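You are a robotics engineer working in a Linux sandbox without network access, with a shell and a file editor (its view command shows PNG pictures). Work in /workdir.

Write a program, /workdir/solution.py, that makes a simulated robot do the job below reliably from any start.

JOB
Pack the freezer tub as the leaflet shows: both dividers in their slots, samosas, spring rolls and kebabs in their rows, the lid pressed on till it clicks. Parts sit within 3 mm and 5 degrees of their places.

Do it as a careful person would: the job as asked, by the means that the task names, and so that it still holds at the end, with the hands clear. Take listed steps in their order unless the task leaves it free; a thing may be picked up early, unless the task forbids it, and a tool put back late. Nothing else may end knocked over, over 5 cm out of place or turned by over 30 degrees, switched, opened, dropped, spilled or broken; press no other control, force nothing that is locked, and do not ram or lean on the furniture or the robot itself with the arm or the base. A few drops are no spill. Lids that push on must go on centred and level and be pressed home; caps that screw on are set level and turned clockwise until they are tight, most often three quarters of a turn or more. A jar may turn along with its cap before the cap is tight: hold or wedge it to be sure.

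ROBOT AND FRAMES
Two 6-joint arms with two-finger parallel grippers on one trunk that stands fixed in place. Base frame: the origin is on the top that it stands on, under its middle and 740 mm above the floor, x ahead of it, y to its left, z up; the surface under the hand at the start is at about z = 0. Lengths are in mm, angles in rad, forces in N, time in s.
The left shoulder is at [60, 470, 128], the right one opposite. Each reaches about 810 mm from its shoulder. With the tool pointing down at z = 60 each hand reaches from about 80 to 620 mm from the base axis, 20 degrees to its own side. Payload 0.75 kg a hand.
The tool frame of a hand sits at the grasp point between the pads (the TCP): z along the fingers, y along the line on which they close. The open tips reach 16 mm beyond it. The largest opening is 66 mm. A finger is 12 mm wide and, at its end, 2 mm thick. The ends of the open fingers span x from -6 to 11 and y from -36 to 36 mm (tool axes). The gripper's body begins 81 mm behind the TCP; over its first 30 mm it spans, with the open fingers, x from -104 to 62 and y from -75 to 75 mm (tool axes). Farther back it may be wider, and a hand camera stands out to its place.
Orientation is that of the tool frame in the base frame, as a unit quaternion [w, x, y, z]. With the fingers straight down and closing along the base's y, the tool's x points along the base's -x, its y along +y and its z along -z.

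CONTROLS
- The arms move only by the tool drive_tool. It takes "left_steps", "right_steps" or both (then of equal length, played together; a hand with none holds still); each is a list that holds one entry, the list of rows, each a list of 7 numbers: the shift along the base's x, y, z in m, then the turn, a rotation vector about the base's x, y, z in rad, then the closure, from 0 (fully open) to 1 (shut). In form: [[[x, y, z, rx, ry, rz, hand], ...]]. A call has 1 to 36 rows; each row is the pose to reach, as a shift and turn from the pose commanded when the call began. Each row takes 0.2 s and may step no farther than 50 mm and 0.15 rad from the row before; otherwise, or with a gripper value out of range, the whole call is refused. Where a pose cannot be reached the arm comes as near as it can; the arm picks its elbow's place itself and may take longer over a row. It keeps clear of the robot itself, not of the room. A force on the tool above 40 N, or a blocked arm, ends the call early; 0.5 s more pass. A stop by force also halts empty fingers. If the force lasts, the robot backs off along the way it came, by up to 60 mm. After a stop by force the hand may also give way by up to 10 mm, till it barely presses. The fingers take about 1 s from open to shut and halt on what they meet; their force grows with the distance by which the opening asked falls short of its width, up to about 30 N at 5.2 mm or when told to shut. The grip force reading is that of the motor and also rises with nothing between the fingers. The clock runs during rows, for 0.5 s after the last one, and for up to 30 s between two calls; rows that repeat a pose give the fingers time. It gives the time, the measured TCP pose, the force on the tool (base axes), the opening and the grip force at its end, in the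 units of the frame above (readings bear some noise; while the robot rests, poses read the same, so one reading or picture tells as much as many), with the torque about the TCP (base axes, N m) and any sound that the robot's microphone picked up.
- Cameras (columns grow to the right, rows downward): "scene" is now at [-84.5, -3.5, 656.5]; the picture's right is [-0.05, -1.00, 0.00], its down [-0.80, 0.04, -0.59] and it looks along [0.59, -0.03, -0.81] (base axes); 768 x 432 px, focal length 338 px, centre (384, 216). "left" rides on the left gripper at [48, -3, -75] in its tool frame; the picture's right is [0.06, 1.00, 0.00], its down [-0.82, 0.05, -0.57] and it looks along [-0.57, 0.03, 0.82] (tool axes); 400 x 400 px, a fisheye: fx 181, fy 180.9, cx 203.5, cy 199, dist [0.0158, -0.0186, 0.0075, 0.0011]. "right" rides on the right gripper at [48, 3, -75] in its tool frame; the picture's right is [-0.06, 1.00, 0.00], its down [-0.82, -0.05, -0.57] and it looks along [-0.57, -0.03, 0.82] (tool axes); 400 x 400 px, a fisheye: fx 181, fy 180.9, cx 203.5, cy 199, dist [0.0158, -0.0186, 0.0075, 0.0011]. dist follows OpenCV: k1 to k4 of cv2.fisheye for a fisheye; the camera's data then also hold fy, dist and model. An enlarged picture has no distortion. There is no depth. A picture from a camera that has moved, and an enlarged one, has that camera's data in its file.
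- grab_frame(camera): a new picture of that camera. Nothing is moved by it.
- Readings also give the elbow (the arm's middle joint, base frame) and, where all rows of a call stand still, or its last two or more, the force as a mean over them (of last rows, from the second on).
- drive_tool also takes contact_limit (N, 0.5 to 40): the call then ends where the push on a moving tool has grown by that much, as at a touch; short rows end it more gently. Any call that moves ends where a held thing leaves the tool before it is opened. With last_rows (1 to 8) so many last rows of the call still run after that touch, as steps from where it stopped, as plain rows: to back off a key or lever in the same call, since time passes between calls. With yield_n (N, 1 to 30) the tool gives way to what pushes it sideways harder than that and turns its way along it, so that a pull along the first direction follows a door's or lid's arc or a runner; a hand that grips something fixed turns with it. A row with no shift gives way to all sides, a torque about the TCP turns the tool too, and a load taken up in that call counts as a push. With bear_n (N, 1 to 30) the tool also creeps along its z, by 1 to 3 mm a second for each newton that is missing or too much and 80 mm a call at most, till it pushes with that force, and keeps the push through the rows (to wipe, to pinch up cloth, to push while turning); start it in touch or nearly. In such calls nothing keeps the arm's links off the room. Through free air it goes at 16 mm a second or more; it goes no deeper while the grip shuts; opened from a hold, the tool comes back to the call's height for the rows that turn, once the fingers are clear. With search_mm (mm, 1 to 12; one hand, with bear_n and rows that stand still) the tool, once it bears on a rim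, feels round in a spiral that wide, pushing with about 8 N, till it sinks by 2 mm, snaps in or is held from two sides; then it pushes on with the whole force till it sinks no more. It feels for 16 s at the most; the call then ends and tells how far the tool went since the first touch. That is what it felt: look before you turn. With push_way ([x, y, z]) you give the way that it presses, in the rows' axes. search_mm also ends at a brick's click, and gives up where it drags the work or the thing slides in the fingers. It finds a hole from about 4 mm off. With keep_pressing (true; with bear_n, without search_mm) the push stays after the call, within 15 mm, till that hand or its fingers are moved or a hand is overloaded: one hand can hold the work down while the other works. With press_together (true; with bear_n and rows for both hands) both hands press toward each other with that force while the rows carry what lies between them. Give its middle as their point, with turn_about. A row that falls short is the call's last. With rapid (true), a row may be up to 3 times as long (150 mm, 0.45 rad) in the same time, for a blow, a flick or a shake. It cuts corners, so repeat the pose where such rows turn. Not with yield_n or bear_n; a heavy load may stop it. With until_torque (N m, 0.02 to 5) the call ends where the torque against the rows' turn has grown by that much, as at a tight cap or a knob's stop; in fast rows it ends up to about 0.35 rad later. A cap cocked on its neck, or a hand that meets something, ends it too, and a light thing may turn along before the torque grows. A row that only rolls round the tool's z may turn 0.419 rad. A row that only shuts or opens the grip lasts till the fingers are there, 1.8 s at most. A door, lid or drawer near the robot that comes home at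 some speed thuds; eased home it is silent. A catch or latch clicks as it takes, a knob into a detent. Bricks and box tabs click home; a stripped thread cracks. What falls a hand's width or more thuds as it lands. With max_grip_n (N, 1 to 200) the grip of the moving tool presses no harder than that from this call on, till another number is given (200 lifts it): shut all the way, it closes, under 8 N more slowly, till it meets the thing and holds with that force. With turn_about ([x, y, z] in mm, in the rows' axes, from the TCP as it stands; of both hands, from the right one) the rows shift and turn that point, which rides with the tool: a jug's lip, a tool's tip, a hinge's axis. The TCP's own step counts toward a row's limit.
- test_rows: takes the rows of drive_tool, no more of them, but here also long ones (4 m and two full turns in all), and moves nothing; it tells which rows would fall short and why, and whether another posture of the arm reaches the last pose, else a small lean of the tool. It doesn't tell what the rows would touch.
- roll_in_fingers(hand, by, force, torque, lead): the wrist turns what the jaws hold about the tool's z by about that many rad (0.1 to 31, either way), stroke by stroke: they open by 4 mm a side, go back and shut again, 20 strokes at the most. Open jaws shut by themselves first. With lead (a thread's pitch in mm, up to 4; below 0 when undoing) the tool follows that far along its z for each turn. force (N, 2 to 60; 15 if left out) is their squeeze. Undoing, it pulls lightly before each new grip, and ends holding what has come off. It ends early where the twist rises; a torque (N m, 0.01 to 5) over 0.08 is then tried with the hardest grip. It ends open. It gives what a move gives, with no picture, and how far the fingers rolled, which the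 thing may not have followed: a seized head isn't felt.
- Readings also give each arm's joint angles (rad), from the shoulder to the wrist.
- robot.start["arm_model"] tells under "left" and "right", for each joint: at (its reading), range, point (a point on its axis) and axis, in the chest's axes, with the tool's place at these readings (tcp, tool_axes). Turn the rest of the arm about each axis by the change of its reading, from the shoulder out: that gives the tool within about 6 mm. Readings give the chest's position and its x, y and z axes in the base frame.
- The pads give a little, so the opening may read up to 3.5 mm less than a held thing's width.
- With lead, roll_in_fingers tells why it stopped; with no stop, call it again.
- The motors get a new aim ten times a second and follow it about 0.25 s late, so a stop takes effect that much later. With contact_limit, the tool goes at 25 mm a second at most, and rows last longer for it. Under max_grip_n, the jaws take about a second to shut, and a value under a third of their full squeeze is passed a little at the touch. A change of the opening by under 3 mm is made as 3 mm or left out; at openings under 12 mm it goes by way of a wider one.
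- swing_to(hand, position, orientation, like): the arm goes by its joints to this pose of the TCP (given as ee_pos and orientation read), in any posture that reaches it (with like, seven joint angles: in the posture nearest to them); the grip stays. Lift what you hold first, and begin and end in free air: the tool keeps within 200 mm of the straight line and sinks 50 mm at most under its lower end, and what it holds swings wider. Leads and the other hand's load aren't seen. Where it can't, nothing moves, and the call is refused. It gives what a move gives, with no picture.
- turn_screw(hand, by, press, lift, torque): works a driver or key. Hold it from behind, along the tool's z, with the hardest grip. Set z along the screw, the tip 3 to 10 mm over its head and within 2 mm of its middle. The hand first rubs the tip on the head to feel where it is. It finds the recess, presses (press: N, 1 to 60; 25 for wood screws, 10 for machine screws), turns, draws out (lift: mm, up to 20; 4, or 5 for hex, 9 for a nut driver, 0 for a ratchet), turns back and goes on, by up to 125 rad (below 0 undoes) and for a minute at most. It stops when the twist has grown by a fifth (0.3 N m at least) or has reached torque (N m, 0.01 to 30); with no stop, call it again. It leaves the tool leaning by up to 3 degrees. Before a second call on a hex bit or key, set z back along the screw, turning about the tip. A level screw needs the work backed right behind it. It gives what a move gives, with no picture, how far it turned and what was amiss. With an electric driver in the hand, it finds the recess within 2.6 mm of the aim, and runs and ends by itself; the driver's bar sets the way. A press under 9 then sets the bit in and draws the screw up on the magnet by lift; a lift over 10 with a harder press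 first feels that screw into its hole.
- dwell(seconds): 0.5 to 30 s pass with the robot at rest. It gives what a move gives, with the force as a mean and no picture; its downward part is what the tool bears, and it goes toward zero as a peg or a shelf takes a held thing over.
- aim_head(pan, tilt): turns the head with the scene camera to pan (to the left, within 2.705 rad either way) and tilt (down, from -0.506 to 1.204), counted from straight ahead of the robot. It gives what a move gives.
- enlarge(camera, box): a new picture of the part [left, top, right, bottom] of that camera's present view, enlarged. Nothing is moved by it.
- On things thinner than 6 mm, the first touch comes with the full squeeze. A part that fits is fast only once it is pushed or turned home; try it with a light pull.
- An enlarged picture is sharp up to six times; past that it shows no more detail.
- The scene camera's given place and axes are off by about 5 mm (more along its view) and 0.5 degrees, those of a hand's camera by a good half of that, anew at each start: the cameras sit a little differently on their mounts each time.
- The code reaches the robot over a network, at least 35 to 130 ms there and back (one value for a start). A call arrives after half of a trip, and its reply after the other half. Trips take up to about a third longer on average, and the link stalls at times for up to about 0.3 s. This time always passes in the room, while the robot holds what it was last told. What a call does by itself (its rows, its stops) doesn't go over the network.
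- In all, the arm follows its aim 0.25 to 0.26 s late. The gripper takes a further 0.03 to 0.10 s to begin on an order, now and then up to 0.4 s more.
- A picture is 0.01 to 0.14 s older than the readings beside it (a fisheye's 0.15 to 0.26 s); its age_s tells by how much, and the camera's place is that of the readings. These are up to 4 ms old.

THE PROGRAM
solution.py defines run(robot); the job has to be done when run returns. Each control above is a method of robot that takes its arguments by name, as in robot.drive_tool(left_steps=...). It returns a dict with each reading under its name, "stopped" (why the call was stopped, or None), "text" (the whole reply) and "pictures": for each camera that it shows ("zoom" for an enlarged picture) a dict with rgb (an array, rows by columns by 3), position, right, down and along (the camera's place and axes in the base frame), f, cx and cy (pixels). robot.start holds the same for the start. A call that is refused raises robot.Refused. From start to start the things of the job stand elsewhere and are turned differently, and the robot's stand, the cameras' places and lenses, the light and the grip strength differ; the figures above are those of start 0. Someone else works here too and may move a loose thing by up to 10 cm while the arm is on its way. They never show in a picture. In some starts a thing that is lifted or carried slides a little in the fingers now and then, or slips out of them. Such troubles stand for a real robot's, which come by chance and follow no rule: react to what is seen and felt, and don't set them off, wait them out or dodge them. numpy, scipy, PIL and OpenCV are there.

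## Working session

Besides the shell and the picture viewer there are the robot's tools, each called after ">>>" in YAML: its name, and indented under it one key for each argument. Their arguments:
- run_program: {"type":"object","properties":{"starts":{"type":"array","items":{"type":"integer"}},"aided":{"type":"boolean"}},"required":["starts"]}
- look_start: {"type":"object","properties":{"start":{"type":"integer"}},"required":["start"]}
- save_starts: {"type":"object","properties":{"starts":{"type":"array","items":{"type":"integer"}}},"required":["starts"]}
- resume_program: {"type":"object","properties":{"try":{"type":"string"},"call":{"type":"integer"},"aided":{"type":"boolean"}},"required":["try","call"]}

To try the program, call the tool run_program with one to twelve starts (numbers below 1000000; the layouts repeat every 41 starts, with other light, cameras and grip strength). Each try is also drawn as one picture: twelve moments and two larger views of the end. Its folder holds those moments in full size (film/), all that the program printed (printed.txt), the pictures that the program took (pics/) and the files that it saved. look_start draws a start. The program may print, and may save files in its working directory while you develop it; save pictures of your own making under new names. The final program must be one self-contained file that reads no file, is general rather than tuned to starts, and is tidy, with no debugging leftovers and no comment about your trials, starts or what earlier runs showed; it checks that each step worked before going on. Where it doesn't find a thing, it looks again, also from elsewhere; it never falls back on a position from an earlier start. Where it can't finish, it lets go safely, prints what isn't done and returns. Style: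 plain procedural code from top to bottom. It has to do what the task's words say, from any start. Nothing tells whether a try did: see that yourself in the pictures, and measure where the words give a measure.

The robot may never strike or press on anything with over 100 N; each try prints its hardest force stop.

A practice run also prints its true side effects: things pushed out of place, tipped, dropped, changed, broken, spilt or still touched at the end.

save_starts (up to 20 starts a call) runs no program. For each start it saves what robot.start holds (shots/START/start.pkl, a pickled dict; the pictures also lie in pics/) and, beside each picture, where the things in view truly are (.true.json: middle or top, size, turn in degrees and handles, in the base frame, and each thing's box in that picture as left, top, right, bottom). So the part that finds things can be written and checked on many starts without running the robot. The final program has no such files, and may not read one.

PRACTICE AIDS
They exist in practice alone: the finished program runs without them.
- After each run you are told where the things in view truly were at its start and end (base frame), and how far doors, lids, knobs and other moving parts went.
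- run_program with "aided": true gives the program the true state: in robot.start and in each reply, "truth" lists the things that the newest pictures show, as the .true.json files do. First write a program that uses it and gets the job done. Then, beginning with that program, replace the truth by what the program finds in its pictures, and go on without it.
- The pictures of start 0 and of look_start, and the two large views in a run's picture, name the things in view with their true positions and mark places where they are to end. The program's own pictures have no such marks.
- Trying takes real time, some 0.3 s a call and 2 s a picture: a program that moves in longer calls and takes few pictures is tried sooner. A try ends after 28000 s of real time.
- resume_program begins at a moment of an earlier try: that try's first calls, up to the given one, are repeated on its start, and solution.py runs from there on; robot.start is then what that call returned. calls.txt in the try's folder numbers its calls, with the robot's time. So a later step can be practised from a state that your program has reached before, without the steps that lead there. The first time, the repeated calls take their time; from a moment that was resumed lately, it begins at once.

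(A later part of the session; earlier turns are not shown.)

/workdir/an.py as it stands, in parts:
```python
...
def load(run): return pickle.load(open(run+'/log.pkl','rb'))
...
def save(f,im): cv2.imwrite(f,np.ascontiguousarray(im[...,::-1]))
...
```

```bash
cd /workdir && ls -la && ls runs src tmp | head -100
```

```text
total 88
drwxr-xr-x  8 agent agent 4096 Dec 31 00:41 .
drwxr-xr-x 22 root  root  4096 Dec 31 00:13 ..
-rw-r--r--  1 agent agent 3755 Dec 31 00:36 an.py
-rw-r--r--  1 agent agent 1872 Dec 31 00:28 base0.py
-rw-r--r--  1 agent agent  530 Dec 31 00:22 mont.py
drwxr-xr-x  2 agent agent 4096 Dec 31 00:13 pics
drwxr-xr-x 15 agent agent 4096 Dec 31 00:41 runs
drwxr-xr-x 22 agent agent 4096 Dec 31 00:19 shots
-rw-r--r--  1 agent agent 7843 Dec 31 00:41 solution.py
drwxr-xr-x  2 agent agent 4096 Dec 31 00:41 src
drwxr-xr-x  3 agent agent 4096 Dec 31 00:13 start0
-rw-r--r--  1 agent agent 3119 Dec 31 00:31 t1.py
-rw-r--r--  1 agent agent 3530 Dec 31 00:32 t2.py
-rw-r--r--  1 agent agent 1479 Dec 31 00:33 t3.py
-rw-r--r--  1 agent agent 1050 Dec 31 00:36 t4.py
-rw-r--r--  1 agent agent 1684 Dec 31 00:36 t5.py
-rw-r--r--  1 agent agent  460 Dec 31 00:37 t6.py
-rw-r--r--  1 agent agent 4118 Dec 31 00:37 t7.py
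drwxr-xr-x  2 agent agent 4096 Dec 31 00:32 tmp
runs:
002_start0
003_start3
004_start0
005_start0
005_start2
006_start0
006_start6
007_start0
007_start10
007_start13
007_start15
007_start19
007_start8

src:
a_geom.py
collect.py

tmp:
Cx0.pkl
a.png
b.png
cal.pkl
m0.png
m1.png
rect.png
```

```bash
cd /workdir && cat src/a_geom.py && cat src/collect.py && cat an.py
```

```text
"""Pack the freezer tub: two dividers, three rows of food, then the lid.

Poses are 4 x 4 matrices in the base frame, in mm. The arms' readings are too coarse for the job, so
the cameras and the arms are first calibrated on the tub, and each part is then measured by fitting its
outline to the pictures: before the grasp, in the hand and at its place.
"""
import itertools

import cv2
import numpy as np
from scipy.spatial.transform import Rotation

inv = np.linalg.inv
norm = np.linalg.norm
rad = np.radians
UP = np.array([0.0, 0.0, 1.0])


# ---------------------------------------------------------------- poses

def pose(turn=np.eye(3), place=(0, 0, 0)):
    T = np.eye(4)
    T[:3, :3], T[:3, 3] = turn, place
    return T


def spin(vector):
    return Rotation.from_rotvec(vector).as_matrix()


def flat_pose(x, y, z, yaw=0.0):
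    return pose(spin(UP * yaw), (x, y, z))


def small_pose(step):
    return pose(spin(step[3:6]), step[:3])


def nudged(T, step):
    """T shifted along the base's axes and turned about its own origin."""
    return pose(spin(step[3:6]) @ T[:3, :3], T[:3, 3] + step[:3])


def raised(T, height):
    return pose(T[:3, :3], T[:3, 3] + UP * height)


def difference(A, B):
    """The step that nudges B to A."""
    return np.r_[A[:3, 3] - B[:3, 3], Rotation.from_matrix(A[:3, :3] @ B[:3, :3].T).as_rotvec()]


def apply(T, points):
    return np.asarray(points, float) @ T[:3, :3].T + T[:3, 3]


def yaw_of(T):
    return np.arctan2(T[1, 0] - T[0, 1], T[0, 0] + T[1, 1])


def tilt_of(T):
    return np.arccos(min(1.0, abs(T[2, 2])))


def unit(vectors):
    return vectors / (norm(vectors, axis=-1, keepdims=True) + 1e-12)


def wrap(angle, period=2 * np.pi):
    return (angle + period / 2) % period - period / 2


def pointing_down(yaw=0.0, lean=(0.0, 0.0)):
    """Tool axes with the fingers down, turned by yaw and then leant about the base's x and y."""
    return spin([lean[0], lean[1], 0]) @ spin(UP * yaw) @ np.diag([-1.0, 1.0, -1.0])


# ---------------------------------------------------------------- the arms' geometry

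SIDE = {"left": 1, "right": -1}
SHOULDER = {"left": np.array([60.0, 470.0, 128.0]), "right": np.array([60.0, -470.0, 128.0])}
UPPER_ARM, FOREARM, HAND = np.array([60.0, 0.0, 300.0]), 300.0, 199.7
JOINT_LOW = np.array([-3.05, -1.81, 0.04, -3.05, -1.83, -3.05])
JOINT_HIGH = np.array([3.05, 1.22, 3.10, 3.05, 2.19, 3.05])


def about_y(angle):
    c, s = np.cos(angle), np.sin(angle)
    return np.array([[c, 0, s], [0, 1, 0], [-s, 0, c]])


def about_z(angle):
    c, s = np.cos(angle), np.sin(angle)
    return np.array([[c, -s, 0], [s, c, 0], [0, 0, 1]])


def chain(arm, q):
    """The tool's pose at these joint angles, and a point and the direction of each joint's axis."""
    waist = about_z(q[0])
    upper = waist @ about_y(q[1])
    fore = upper @ about_y(q[2])
    rolled = fore @ about_z(q[3])
    tool = rolled @ about_y(q[4]) @ about_z(q[5])
    elbow = SHOULDER[arm] + upper @ UPPER_ARM
    wrist = elbow + fore[:, 2] * FOREARM
    points = np.array([SHOULDER[arm], SHOULDER[arm], elbow, wrist, wrist, wrist])
    axes = np.array([UP, waist[:, 1], waist[:, 1], fore[:, 2], rolled[:, 1], tool[:, 2]])
    return pose(tool, wrist + tool[:, 2] * HAND), points, axes


def forward(arm, q):
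    return chain(arm, q)[0]


def jacobian(arm, q):
    T, points, axes = chain(arm, q)
    return np.c_[np.cross(axes, T[:3, 3] - points), axes].T


def backward(arm, T):
    """Joint angles for a tool pose, with the elbow up; NaN where it is out of reach."""
    wrist = T[:3, 3] - T[:3, 2] * HAND - SHOULDER[arm]
    span, upper = norm(wrist), norm(UPPER_ARM)
    if not 100 < span < upper + FOREARM - 1:
        return np.full(6, np.nan)
    waist = np.arctan2(wrist[1], wrist[0])
    slope = np.arctan2(np.hypot(wrist[0], wrist[1]), wrist[2])
    rise = np.arccos((upper ** 2 + span ** 2 - FOREARM ** 2) / (2 * upper * span))
    drop = np.arccos((FOREARM ** 2 + span ** 2 - upper ** 2) / (2 * FOREARM * span))
    shoulder = slope - rise - np.arctan2(UPPER_ARM[0], UPPER_ARM[2])
    rest = (about_z(waist) @ about_y(slope + drop)).T @ T[:3, :3]
    return np.array([waist, shoulder, slope + drop - shoulder, np.arctan2(rest[1, 2], rest[0, 2]),
                     np.arccos(np.clip(rest[2, 2], -1, 1)), np.arctan2(rest[2, 1], -rest[2, 0])])
import pickle
LOG=[];S={};CMD={}
def keep(r,tag='',**kw):
    if 'left_ee_pos' in r: S['r']=r
    LOG.append((tag,dict(r,cmd=dict(CMD),**kw)))
    return r
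def quat(R): x,y,z,w=Rotation.from_matrix(R).as_quat();return [float(w),float(x),float(y),float(z)]
def swing(robot,a,T):
    CMD[a]=T
    r=keep(robot.swing_to(hand=a,position=[float(v) for v in T[:3,3]],orientation=quat(T[:3,:3])),'swing',arm=a)
    print(a,T[:3,3],r[a+'_ee_pos'],r[a+'_orientation'],r['time'])
def cmd(robot,a,T,g=0,hold=0,tag='',step=45,**kw):
    e=difference(T,CMD[a]);n=int(max(1,np.ceil(norm(e[:3])/step),np.ceil(norm(e[3:])/0.14)))
    rows=[[float(x) for x in np.r_[e[:3]*i/n/1000,e[3:]*i/n,g]] for i in range(1,n+1)]
    rows+=[rows[-1]]*hold
    CMD[a]=T
    return keep(robot.drive_tool(**{a+'_steps':[rows]},**kw),tag,arm=a)
def zoom(robot,cam,P,tag):
    d=np.array(P,float)-cam['position'];z=d@cam['along']
    u=cam['cx']+cam['f']*(d@cam['right'])/z;v=cam['cy']+cam['f']*(d@cam['down'])/z
    keep(robot.enlarge(camera='scene',box=[int(max(0,u.min())),int(max(0,v.min())),int(min(768,u.max())),int(min(432,v.max()))]),tag)
def corners(x0,x1,y0,y1,z0=0,z1=30): return list(itertools.product((x0,x1),(y0,y1),(z0,z1)))
def run(robot):
    keep(robot.start,'start')
    truth=robot.start['truth']
    tub=np.array([o['centre'] for o in truth if o['name']=='freezer tub'][0])
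    for a in SIDE: swing(robot,a,pose(pointing_down(),[300,SIDE[a]*560,220]))
    keep(robot.aim_head(pan=0.0,tilt=1.0),'head')
    cam=keep(robot.grab_frame(camera='scene'),'scene')['pictures']['scene']
    zoom(robot,cam,corners(tub[0]-135,tub[0]+135,tub[1]-160,tub[1]+160,12,54),'tub')
    for x0,x1 in((60,340),(320,620)):
        for y0,y1 in((-560,-170),(-200,190),(160,540)):
            zoom(robot,cam,corners(x0,x1,y0,y1),'tile')
    for a in SIDE:
        s=SIDE[a]
        first=True
        for dx,dy,z,yaw,lean in ((-40,0,170,0,(0,0)),(-60,40,120,0,(0,0)),(-20,70,130,-60,(0,0)),(-50,-10,130,50,(0,0)),(10,30,120,0,(-15,10)),(-30,70,110,-100,(0,0))):
            y=tub[1]+s*dy
            if a=='left': y=max(y,10+dy)
            T=pose(pointing_down(rad(s*yaw),rad([s*lean[0],lean[1]])),[tub[0]+dx,y,z])
            while not norm(T[:3,3]-T[:3,2]*HAND-SHOULDER[a])<585: T[1,3]+=s*5
            cmd(robot,a,T,tag='move',hold=1)
            keep(robot.grab_frame(camera=a),'cal',arm=a)
            if first:
                keep(robot.enlarge(camera=a,box=[110,110,290,290]),'fing',arm=a)
                cmd(robot,a,T,g=0.6,hold=4,tag='move')
                keep(robot.enlarge(camera=a,box=[110,110,290,290]),'fing',arm=a)
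                first=False
        if a=='left':
            foods=[o for o in truth if o['name'] in('samosa','spring roll','kebab')]
            foods.sort(key=lambda o:-(o['tilt']>5)*2-(o['foot_top_z'][0]<5)-0.1*(o['name']!='kebab'))
            for o in foods[:5]+foods[-1:]:
                T=pose(pointing_down(),np.array(o['centre'])+[0,0,60]);T[0,3]=min(T[0,3],520);T[1,3]=max(T[1,3],-20)
                cmd(robot,a,raised(CMD[a],max(0,130-CMD[a][2,3])),tag='move')
                cmd(robot,a,pose(T[:3,:3],[T[0,3],T[1,3],130]),tag='move')
                cmd(robot,a,T,tag='move',hold=1)
                keep(robot.grab_frame(camera=a),'foodf',arm=a,obj=o)
                keep(robot.enlarge(camera=a,box=[120,60,290,230]),'food',arm=a,obj=o)
            cmd(robot,a,raised(CMD[a],80),tag='move')
        cmd(robot,a,pose(pointing_down(),[300,SIDE[a]*560,220]),tag='move')
    pickle.dump(LOG,open('log.pkl','wb'))
import numpy as np, pickle, cv2
from scipy.spatial.transform import Rotation as Rot
from scipy.optimize import least_squares
np.set_printoptions(precision=2,suppress=True,linewidth=170)
def qR(q): return Rot.from_quat([q[1],q[2],q[3],q[0]]).as_matrix()
def T_(R=np.eye(3),p=(0,0,0)):
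    T=np.eye(4);T[:3,:3]=R;T[:3,3]=p;return T
def camT(c): 
    R=np.stack([c['right'],c['down'],c['along']],1);u,_,v=np.linalg.svd(R);return T_(u@v,c['position'])
def ap(T,P): return np.asarray(P,float)@T[:3,:3].T+T[:3,3]
def expT(x): return T_(Rot.from_rotvec(x[3:6]).as_matrix(),x[:3])
def logT(T): return np.r_[T[:3,3],Rot.from_matrix(T[:3,:3]).as_rotvec()]
inv=np.linalg.inv
def pix(c,Q):
    x,y,z=Q[...,0],Q[...,1],Q[...,2]
    if c.get('model')=='fisheye':
        r=np.hypot(x,y)+1e-9;th=np.arctan2(r,z);k=c['dist']
        td=th*(1+k[0]*th**2+k[1]*th**4+k[2]*th**6+k[3]*th**8)
        return np.stack([c['cx']+c['f']*td*x/r,c['cy']+c['fy']*td*y/r],-1)
    return np.stack([c['cx']+c['f']*x/z,c['cy']+c['f']*y/z],-1)
def ray(c,uv):
    uv=np.asarray(uv,float)
    x=(uv[...,0]-c['cx'])/c['f'];y=(uv[...,1]-c['cy'])/c.get('fy',c['f'])
    if c.get('model')=='fisheye':
        td=np.hypot(x,y)+1e-9;th=td.copy();k=c['dist']
        for _ in range(8): th=td/(1+k[0]*th**2+k[1]*th**4+k[2]*th**6+k[3]*th**8)
        return np.stack([np.sin(th)*x/td,np.sin(th)*y/td,np.cos(th)],-1)
    d=np.stack([x,y,np.ones_like(x)],-1);return d/np.linalg.norm(d,axis=-1,keepdims=True)
def hit(c,C,uv,z):
    d=ray(c,uv)@C[:3,:3].T
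    return C[:3,3]+d*((z-C[2,3])/d[...,2:3])
def load(run): return pickle.load(open(run+'/log.pkl','rb'))
def ortho(c,C,z,x0,x1,y0,y1,s=4):
    # top view, x up, y left
    xs=np.arange(x1,x0,-1/s);ys=np.arange(y1,y0,-1/s)
    X,Y=np.meshgrid(xs,ys,indexing='ij')
    uv=pix(c,ap(inv(C),np.stack([X,Y,X*0+z],-1))).astype(np.float32)
    return cv2.remap(c['rgb'],uv[...,0],uv[...,1],cv2.INTER_CUBIC)
def save(f,im): cv2.imwrite(f,np.ascontiguousarray(im[...,::-1]))
def seg(a,b,step):
    a=np.array(a,float);b=np.array(b,float);L=np.linalg.norm(b-a);n=max(2,int(L/step))
    P=a+(b-a)*np.linspace(0,1,n)[:,None];return P,np.tile((b-a)/L,(n,1))
def sample(img,uv):
    return cv2.remap(img,uv[...,0].astype(np.float32),uv[...,1].astype(np.float32),cv2.INTER_LINEAR,borderMode=cv2.BORDER_REPLICATE)
# arm kinematics
def fk(arm,q):
    sy=470 if arm=='left' else -470
    q1=-q[0] if arm=='left' else q[0]
    return None
def Ry(a): c,s=np.cos(a),np.sin(a);return np.array([[c,0,s],[0,1,0],[-s,0,c]])
def Rz(a): c,s=np.cos(a),np.sin(a);return np.array([[c,-s,0],[s,c,0],[0,0,1]])
SH={'left':np.array([60,470,128.]),'right':np.array([60,-470,128.])}
def frames(arm,q):
    R1=Rz(q[0]);R2=R1@Ry(q[1]);e=SH[arm]+R2@[60,0,300];R3=R2@Ry(q[2]);w=e+R3@[0,0,300]
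    R4=R3@Rz(q[3]);R5=R4@Ry(q[4]);R6=R5@Rz(q[5])
    return [SH[arm],SH[arm],e,w,w,w],[R1[:,2],R2[:,1],R3[:,1],R4[:,2],R5[:,1],R6[:,2]],T_(R6,w+R6@[0,0,199.7])
def fk(arm,q): return frames(arm,q)[2]
def jac(arm,q):
    ps,ax,T=frames(arm,q);return np.array([np.r_[np.cross(a,T[:3,3]-p),a] for p,a in zip(ps,ax)]).T
def qread(m,a):
    q=np.array(m[a+'_joint angles'])[[0,1,3,4,5,6]]
    return q*([-1,1,1,-1,1,-1] if a=='left' else 1)
def toolT(m,a): return T_(qR(m[a+'_orientation']),m[a+'_ee_pos'])
def perr(A,B): return np.r_[A[:3,3]-B[:3,3],Rot.from_matrix(A[:3,:3]@B[:3,:3].T).as_rotvec()]
def ikn(a,T,q):
    q=np.array(q,float)
    for _ in range(8): q=q+np.linalg.lstsq(jac(a,q),perr(T,fk(a,q)),rcond=None)[0]
    return q
def qbest(m,a):
    q0=qread(m,a);T=toolT(m,a);el=np.array(m[a+'_elbow'])
    def res(q):
        ps,ax,F=frames(a,q);e=perr(F,T)
        return np.r_[e[:3]/0.1,e[3:]/0.0007,(q-q0)/0.0007,(ps[2]-el)/0.15]
    s=least_squares(res,q0);qbest.last=s.fun
    return s.x
```

View /workdir/start0/pics/000_scene.png

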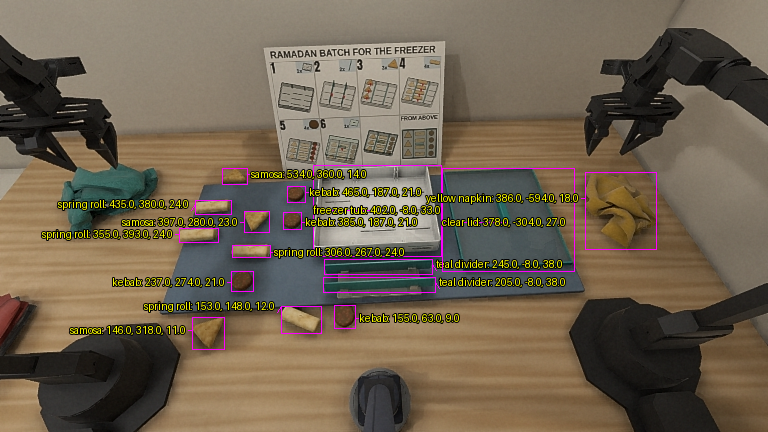

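```bash
cd /workdir && cat t2.py t3.py t7.py && cat mont.py && python -c "
from an import *
for s in (0,8,10,13,15,19):
    L=load('runs/007_start%d'%s)
    ims=[list(r['pictures'].values())[0]['rgb'] for t,r in L if t in('scene','tub','tile')]
    im=np.vstack([np.hstack(ims[i:i+2]) for i in range(0,8,2)])
    save('tmp/s%d.png'%s,im)
print(L[0][1]['truth'][0])
"
```

```text
from an import *
import sys
L=load('runs/005_start0')
TUB=T_(np.eye(3),[402,-8,12])
def model(cp,a=112.6,b=134.6):
    out=[]
    # outer top edges : point, tangent, outward dir
    for s in (1,-1):
        if s*cp[0]<a-3: P,T=seg([s*a,-b+8,42],[s*a,b-8,42],4);out.append((P,T,np.tile([s,0,0],(len(P),1)),np.zeros(len(P))))
        if s*cp[1]<b-3: P,T=seg([-a+8,s*b,42],[a-8,s*b,42],4);out.append((P,T,np.tile([0,s,0],(len(P),1)),np.zeros(len(P))))
    # ribs centre lines
    for (u0,u1,vs) in ((-121,-61,(-36,36)),(-36.5,43.5,(-54,0,54)),(67,123,(-54,0,54))):
        for v in vs:
            P,T=seg([v,-u0-3,6],[v,-u1+3,6],6);out.append((P,T,np.tile([1,0,0],(len(P),1)),np.ones(len(P))))
    # dividers in rack: teal top edges
    for x in (245-402,205-402):
        s=np.sign(x-cp[0])
        P,T=seg([x+s*1.5,-105,44],[x+s*1.5,105,44],6);out.append((P,T,np.tile([s,0,0],(len(P),1)),np.ones(len(P))*2))
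    # lid left edge
    P,T=seg([378-402-130,-304+117+8,11],[378-402+130,-304+117+8,11],6);
    P,T=seg([378-402-139,-304+8-110,11],[378-402-139,-304+8+110,11],6);out.append((P,T,np.tile([-1,0,0],(len(P),1)),np.ones(len(P))*2))
    P,T=seg([378-402+139,-304+8-110,11],[378-402+139,-304+8+110,11],6);out.append((P,T,np.tile([1,0,0],(len(P),1)),np.ones(len(P))*2))
    return [np.concatenate(x) for x in zip(*out)]
def track(c,C0):
    rgb=c['rgb'].astype(np.float32);g=cv2.GaussianBlur(rgb.mean(2),(0,0),0.6)
    teal=cv2.GaussianBlur(rgb[...,1]-rgb[...,0]*0.5-rgb[...,2]*0.5,(0,0),0.8)
    bad=cv2.dilate((cv2.GaussianBlur(rgb.max(2),(0,0),1)<52).astype(np.uint8),np.ones((7,7))).astype(np.float32)
    M=inv(C0)@TUB
    for R in (18,12,8,5,3,2,2):
        P,T,N,K=model(inv(M)[:3,3])
        uv=pix(c,ap(M,P));t=pix(c,ap(M,P+T))-uv;t/=np.linalg.norm(t,axis=1,keepdims=True)
        n=np.stack([t[:,1],-t[:,0]],1);n*=np.sign(((pix(c,ap(M,P+N))-uv)*n).sum(1))[:,None]
        s=np.arange(-R-4,R+4.01,0.25)
        q=uv[:,None]+s[None,:,None]*n[:,None]
        v=sum(sample(g,q+k*t[:,None]) for k in (-1,0,1))/3;w=sample(teal,q)
        e0=v[:,12:-20]-v[:,20:-12]
        e1=2*v[:,16:-16]-v[:,6:-26]-v[:,26:-6]
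        e2=(w[:,12:-20]-w[:,20:-12])*2
        e=np.where(K[:,None]==0,e0,np.where(K[:,None]==1,e1,e2))
        e=e*(sample(bad,q)[:,16:-16]<0.1)
        k=e.argmax(1);st=e.max(1);off=s[16:-16][k]
        ok=(st>8)&(k>0)&(k<e.shape[1]-1)&(np.hypot(*(uv-200).T)<195)&(uv.min(1)>3)&(uv.max(1)<396)&(sample(bad,uv[None])[0]<0.1)
        if R>5: ok&=K==0
        wt=np.where(K==1,0.4,1)[ok]
        tgt=(uv+off[:,None]*n)[ok]
        def res(x): return np.r_[((pix(c,ap(expT(x)@M,P[ok]))-tgt)*n[ok]).sum(1)*wt,x[:3]*0.02*R/3,x[3:]*R/3]
        r=least_squares(res,np.zeros(6),loss='cauchy',f_scale=max(0.3,R/6));M=expT(r.x)@M
    return TUB@inv(M),ok.sum(),np.median(np.abs(r.fun)),(uv,ok,tgt)
out=[];ims=[]
for i,(t,r) in enumerate(L):
    if t!='cal': continue
    a,c=list(r['pictures'].items())[0];m=L[i-1][1]
    C0=camT(c);C,n,e,dbg=track(c,C0)
    Tl=T_(qR(m[a+'_orientation']),m[a+'_ee_pos'])
    Tt=C@inv(C0)@Tl
    d=logT(inv(Tl)@Tt)
    print(a,n,round(e,2),'base dp',Tt[:3,3]-Tl[:3,3],'dr',np.degrees(Tl[:3,:3]@d[3:]),'tool',d[:3],np.degrees(d[3:]),np.array(m[a+'_joint angles'])[[0,1,3,4,5,6]])
    out.append((a,m,C0,C,n,e))
    im=cv2.resize(c['rgb'],None,fx=2,fy=2)
    for p in dbg[0]: cv2.circle(im,tuple((p*2+.5).round().astype(int)),1,(255,0,0),-1)
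    ims.append(im)
pickle.dump(out,open('tmp/cal.pkl','wb'))
save('tmp/a.png',np.vstack([np.hstack([ims[0],ims[5]]),np.hstack([ims[31],ims[32]])]))
from an import *
exec(open('t2.py').read().split('out=[];ims')[0].replace('(18,12,8,5,3,2,2)','(4,3,2,2)'))
D=pickle.load(open('tmp/cal.pkl','rb'))
pics=[list(r['pictures'].values())[0] for t,r in L if t=='cal']
for arm in('right','left'):
    I=[i for i,d in enumerate(D) if d[0]==arm]
    E=np.array([perr(fk(arm,qread(D[i][1],arm)),toolT(D[i][1],arm)) for i in I]);print('fk err',E.mean(0),E.std(0))
    Q=np.array([ikn(arm,toolT(D[i][1],arm),qread(D[i][1],arm)) for i in I])
    X=[inv(toolT(D[i][1],arm))@D[i][2] for i in I];X0=T_(Rot.from_matrix([x[:3,:3] for x in X]).mean().as_matrix(),np.mean([x[:3,3] for x in X],0));print(np.round(X0,4).tolist())
    Cs=[D[i][3] for i in I];good=np.array([D[i][4]>190 and D[i][5]>0.15 for i in I])
    def pred(x,k): return fk(arm,Q[k]+x[:6])@expT(x[6:12])@X0
    def res(x): return np.r_[np.concatenate([perr(Cs[k],pred(x,k))*[1,1,1,150,150,150] for k in range(30) if good[k]]),x[:6]*10,x[6:9]/4,x[9:]*60]
    for it in range(3):
        s=least_squares(res,np.zeros(12),loss='cauchy',f_scale=1)
        tr=[track(pics[i],pred(s.x,k)) for k,i in enumerate(I)];Cs=[t[0] for t in tr];good=np.array([t[1]>130 for t in tr])
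    print(arm,'joint off deg',np.degrees(s.x[:6]),'mount',s.x[6:9],np.degrees(s.x[9:]))
    for k in range(30):
        Tt=Cs[k]@inv(expT(s.x[6:12])@X0);e=perr(Tt,fk(arm,Q[k]+s.x[:6]))
        print(tr[k][1],e[:3],np.degrees(e[3:]),'dq',np.degrees(ikn(arm,Tt,Q[k])-Q[k]-s.x[:6]),np.sign(Q[k]-Q[k-1]).astype(int))
from an import *
MOUNT={'right':T_(np.array([[-.0585,-.8162,-.5748],[.9983,-.0483,-.033],[-.0009,-.5757,.8177]]),[47.7,2.3,-75.6]),
       'left':T_(np.array([[.0585,-.8162,-.5748],[.9983,.0483,.033],[.0009,-.5757,.8177]]),[47.7,-2.3,-75.6])}
def Mnt(r0,a): return inv(toolT(r0,a))@camT(r0['pictures'][a])
V=[]
for run in('runs/006_start0','runs/006_start6'):
    L=load(run)
    for i,(t,r) in enumerate(L):
        if t=='grip': w=r[r['arm']+'_gripper_width']
        if t in('fingz','fing'): V.append((run+r['arm'],r['arm'],w,list(r['pictures'].values())[0]))
for s in range(20):
    r=pickle.load(open(f'shots/{s}/start.pkl','rb'))
    for a in('left','right'): V.append((str(s)+a,a,r[a+'_gripper_width'],r['pictures'][a]))
keys=sorted(set(v[0] for v in V))
def pts(p,w):
    xa,sa,xb,sb,yi,si,yo,so,zt=p
    P=[];T=[];N=[]
    for s in(1,-1):
        h=np.arange(4,40,3.)
        P+=[np.c_[xa+sa*h,s*(w/2+yo+so*h),zt-h],np.c_[xb+sb*h,s*(w/2+yi+si*h),zt-h]]
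        T+=[np.tile([sa,s*so,-1],(len(h),1)),np.tile([sb,s*si,-1],(len(h),1))]
        N+=[np.tile([1,0,0],(len(h),1)),np.tile([0,-s,0],(len(h),1))]
        f=np.array([.25,.4,.6,.75])
        P+=[np.c_[xb+(xa-xb)*f,f*0+s*(w/2+yi),f*0+zt]];T+=[np.tile([1,0,0],(4,1))];N+=[np.tile([0,-s,0],(4,1))]
    return np.concatenate(P),np.concatenate(T)*.1,np.concatenate(N)*.1
# manual triangulation
z=[v for v in V if v[0]=='runs/006_start6left' and 'model' not in v[3]][0][3]
def tri(obs):
    def res(x): return np.concatenate([pix(z,ap(inv(MOUNT['left']),np.array([x[0],s*(w/2+x[1])+x[3],x[2]])))-np.array(u)/2+.25 for s,w,u in obs])
    r=least_squares(res,[0,0,10,0]);print(r.x,r.fun.std())
tri([(-1,66,(164,305)),(1,66,(673,335)),(-1,46,(242,309)),(1,46,(597,331)),(-1,26,(320,314)),(1,26,(521,326)),(-1,4,(404,319)),(1,4,(438,321))])
tri([(-1,66,(173,372)),(1,66,(657,397)),(-1,46,(247,376)),(1,46,(584,394)),(-1,26,(322,380)),(1,26,(511,391)),(-1,4,(402,384)),(1,4,(431,386))])
tri([(-1,66,(111,421)),(1,66,(716,454)),(-1,46,(199,427)),(1,46,(631,451)),(-1,26,(287,433)),(1,26,(546,446)),(-1,4,(382,441)),(1,4,(451,443))])
p=np.array([6,.25,-3,-.1,0,.08,1.5,.33,14.]);X=np.zeros((len(keys),6))
for R in(10,8,6,4,3,2,2):
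    O=[]
    for key,a,w,c in V:
        M=inv(MOUNT[a]@expT(X[keys.index(key)]));P,T,N=pts(p,w)
        g=cv2.GaussianBlur(c['rgb'].astype(np.float32).max(2),(0,0),0.7)
        uv=pix(c,ap(M,P));t=pix(c,ap(M,P+T))-uv;t/=np.linalg.norm(t,axis=1,keepdims=True)
        n=np.stack([t[:,1],-t[:,0]],1);n*=np.sign(((pix(c,ap(M,P+N))-uv)*n).sum(1))[:,None]
        RR=R*c['f']/181
        s=np.arange(-RR-1,RR+1.01,.125);v=sample(g,uv[:,None]+s[None,:,None]*n[:,None])
        e=v[:,16:]-v[:,:-16];k=e.argmax(1);ok=(e.max(1)>20)&(uv.min(1)>3)&(uv.max(1)<396)
        O.append((ok,uv+s[8:-8][k][:,None]*n,n))
    def res(x):
        out=[]
        for (key,a,w,c),(ok,tg,n) in zip(V,O):
            k=keys.index(key);M=inv(MOUNT[a]@expT(x[9+6*k:15+6*k]))
            out.append((((pix(c,ap(M,pts(x[:9],w)[0]))-tg)*n).sum(1))*ok/0.3)
        return np.r_[np.concatenate(out),(x[9:].reshape(-1,6)/[2,2,2,.005,.005,.005]).ravel()]
    x0=np.r_[p,X.ravel()];r0=res(x0);nper=len(O[0][0])
    from scipy.sparse import lil_matrix
    Sp=lil_matrix((len(r0),len(x0)))
    for i,v in enumerate(V): k=keys.index(v[0]);Sp[i*nper:(i+1)*nper,:9]=1;Sp[i*nper:(i+1)*nper,9+6*k:15+6*k]=1
    for i in range(len(x0)-9): Sp[len(V)*nper+i,9+i]=1
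    r=least_squares(res,x0,jac_sparsity=Sp,loss='soft_l1',x_scale='jac',max_nfev=15);p=r.x[:9];X=r.x[9:].reshape(-1,6)
    print(R,np.round(p,3).tolist(),np.median(np.abs(r.fun))*.3)
print(X[:,:3].std(0),np.degrees(X[:,3:].std(0)),X[:,:3].mean(0))
for k,x in list(zip(keys,X))[-8:]: print(k,MOUNT['left'][:3,:3]@x[:3],np.degrees(x[3:]))
ims=[]
for key,a,w,c in [V[i] for i in(24,25,28,32,33,41)]:
    im=cv2.resize((255*(c['rgb']/255)**0.6).astype(np.uint8),None,fx=1.3,fy=1.3)
    for q in pix(c,ap(inv(MOUNT[a]@expT(X[keys.index(key)])),pts(p,w)[0])): cv2.circle(im,tuple(((q+.5)*1.3-.5).round().astype(int)),1,(255,0,0),-1)
    ims.append(im)
save('tmp/a.png',np.vstack([np.hstack(ims[:3]),np.hstack(ims[3:])]))
import sys
from PIL import Image
def mont(files,out,cols=2,scale=1.0):
    ims=[Image.open(f).convert('RGB') for f in files]
    w=int(max(i.width for i in ims)*scale);h=int(max(i.height for i in ims)*scale)
    rows=(len(ims)+cols-1)//cols
    W=Image.new('RGB',(w*cols,h*rows))
    for k,i in enumerate(ims):
        W.paste(i.resize((int(i.width*scale),int(i.height*scale)),Image.LANCZOS),((k%cols)*w,(k//cols)*h))
    W.save(out)
if __name__=='__main__':
    mont(sys.argv[4:],sys.argv[1],int(sys.argv[2]),float(sys.argv[3]))
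{'name': 'freezer tub', 'centre': [402.0, -108.0, 33.0], 'size': [270.0, 226.0, 42.0], 'yaw': -90.0, 'tilt': 0, 'foot_top_z': [12.0, 54.0]}
```

View /workdir/tmp/s8.png

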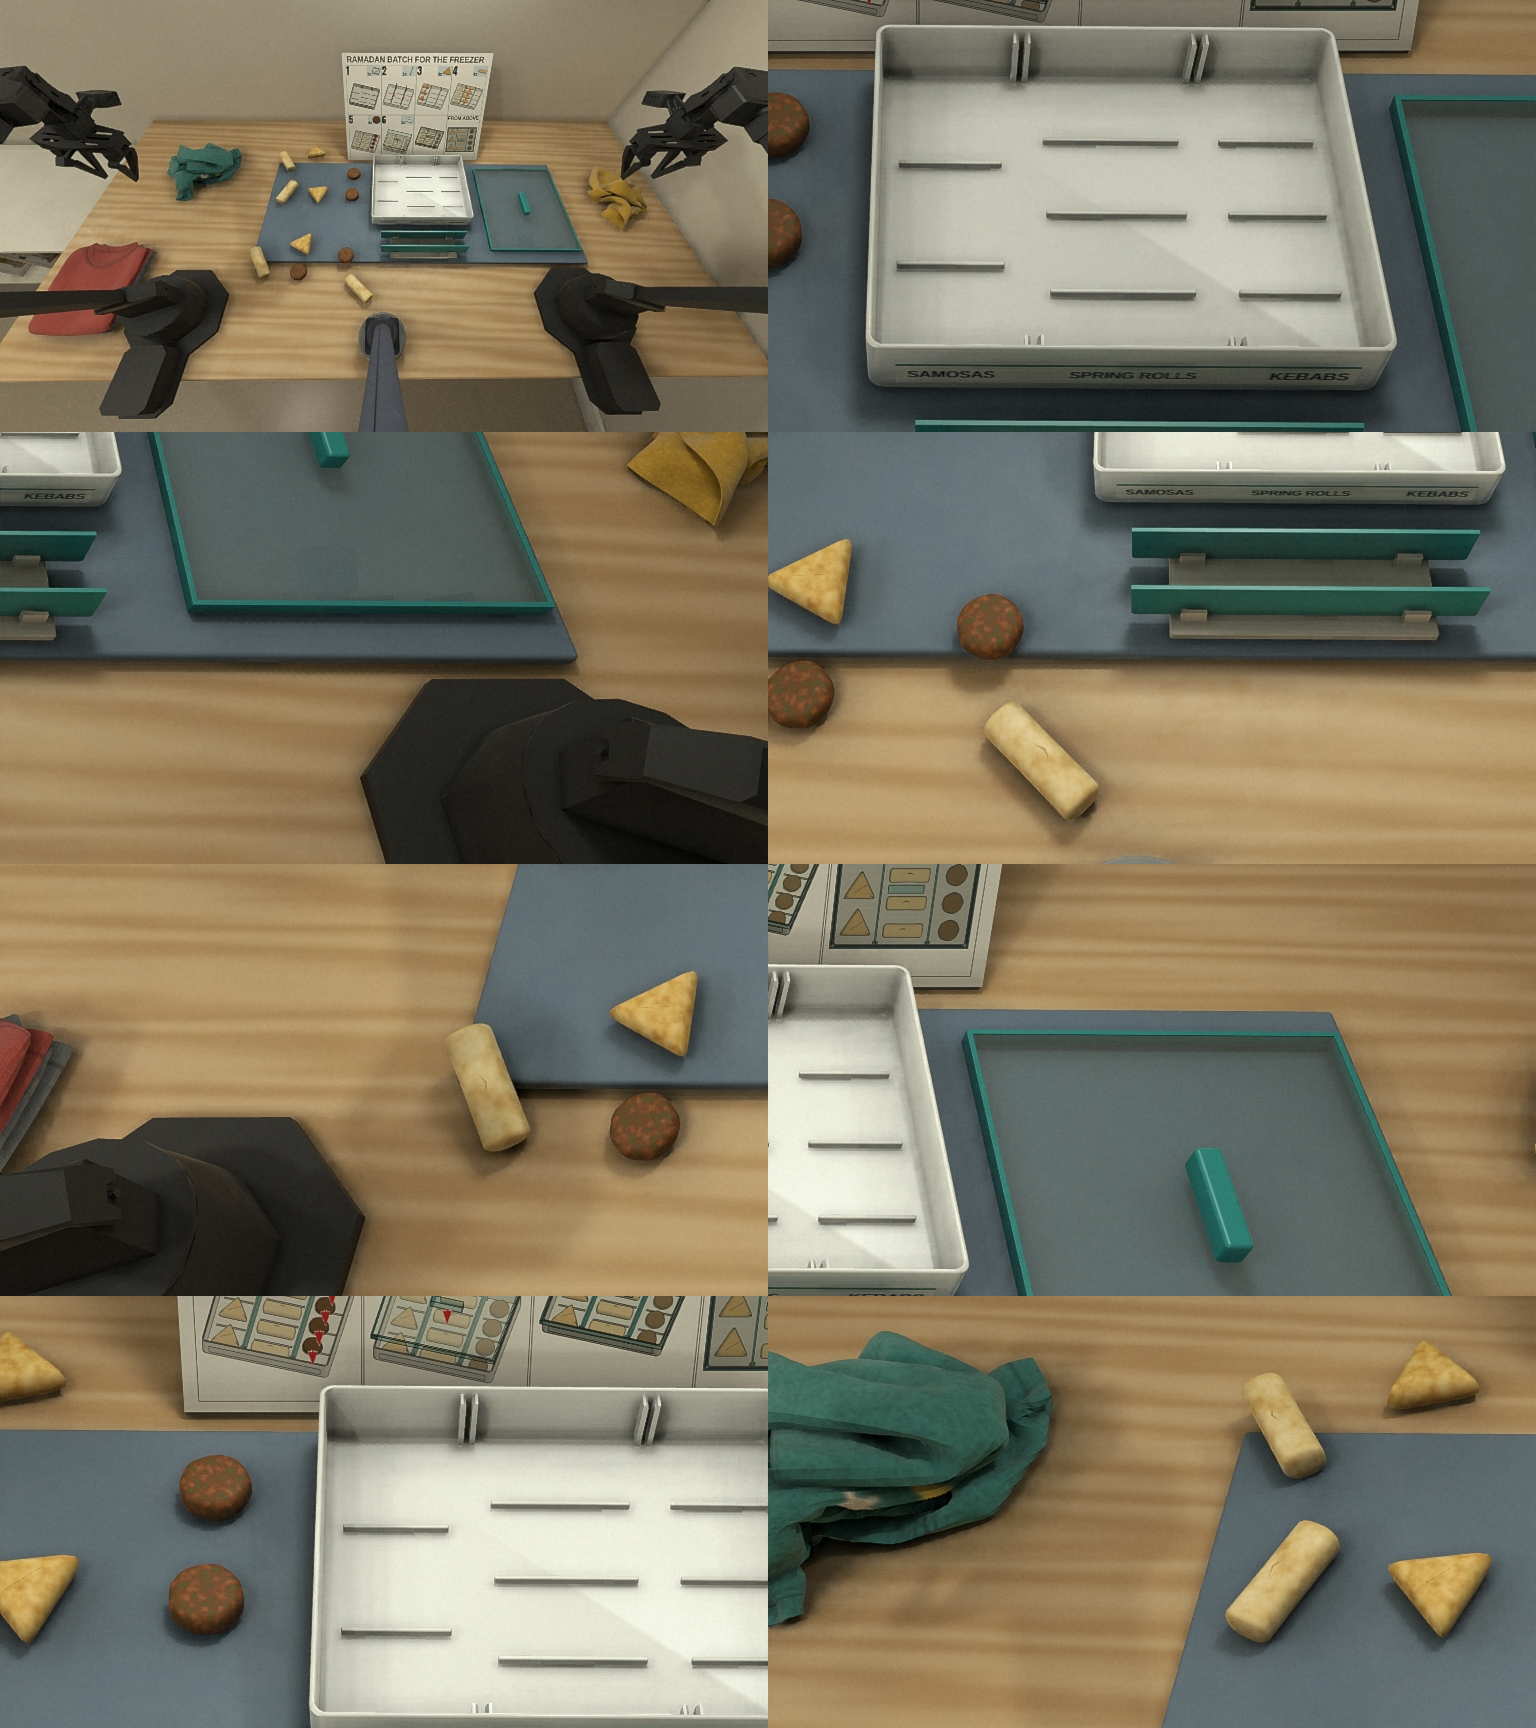

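```bash
cd /workdir && python -c "
from an import *
for s in (8,15):
    L=load('runs/007_start%d'%s)
    ims=[list(r['pictures'].values())[0]['rgb'] for t,r in L if t in('foodf','food')]+[list(r['pictures'].values())[0]['rgb'] for t,r in L if t in('cal',)][:4]
    im=np.vstack([np.hstack(ims[i:i+4]) for i in range(0,16,4)])
    save('tmp/h%d.png'%s,im)
"
```

```text
(no output)
```

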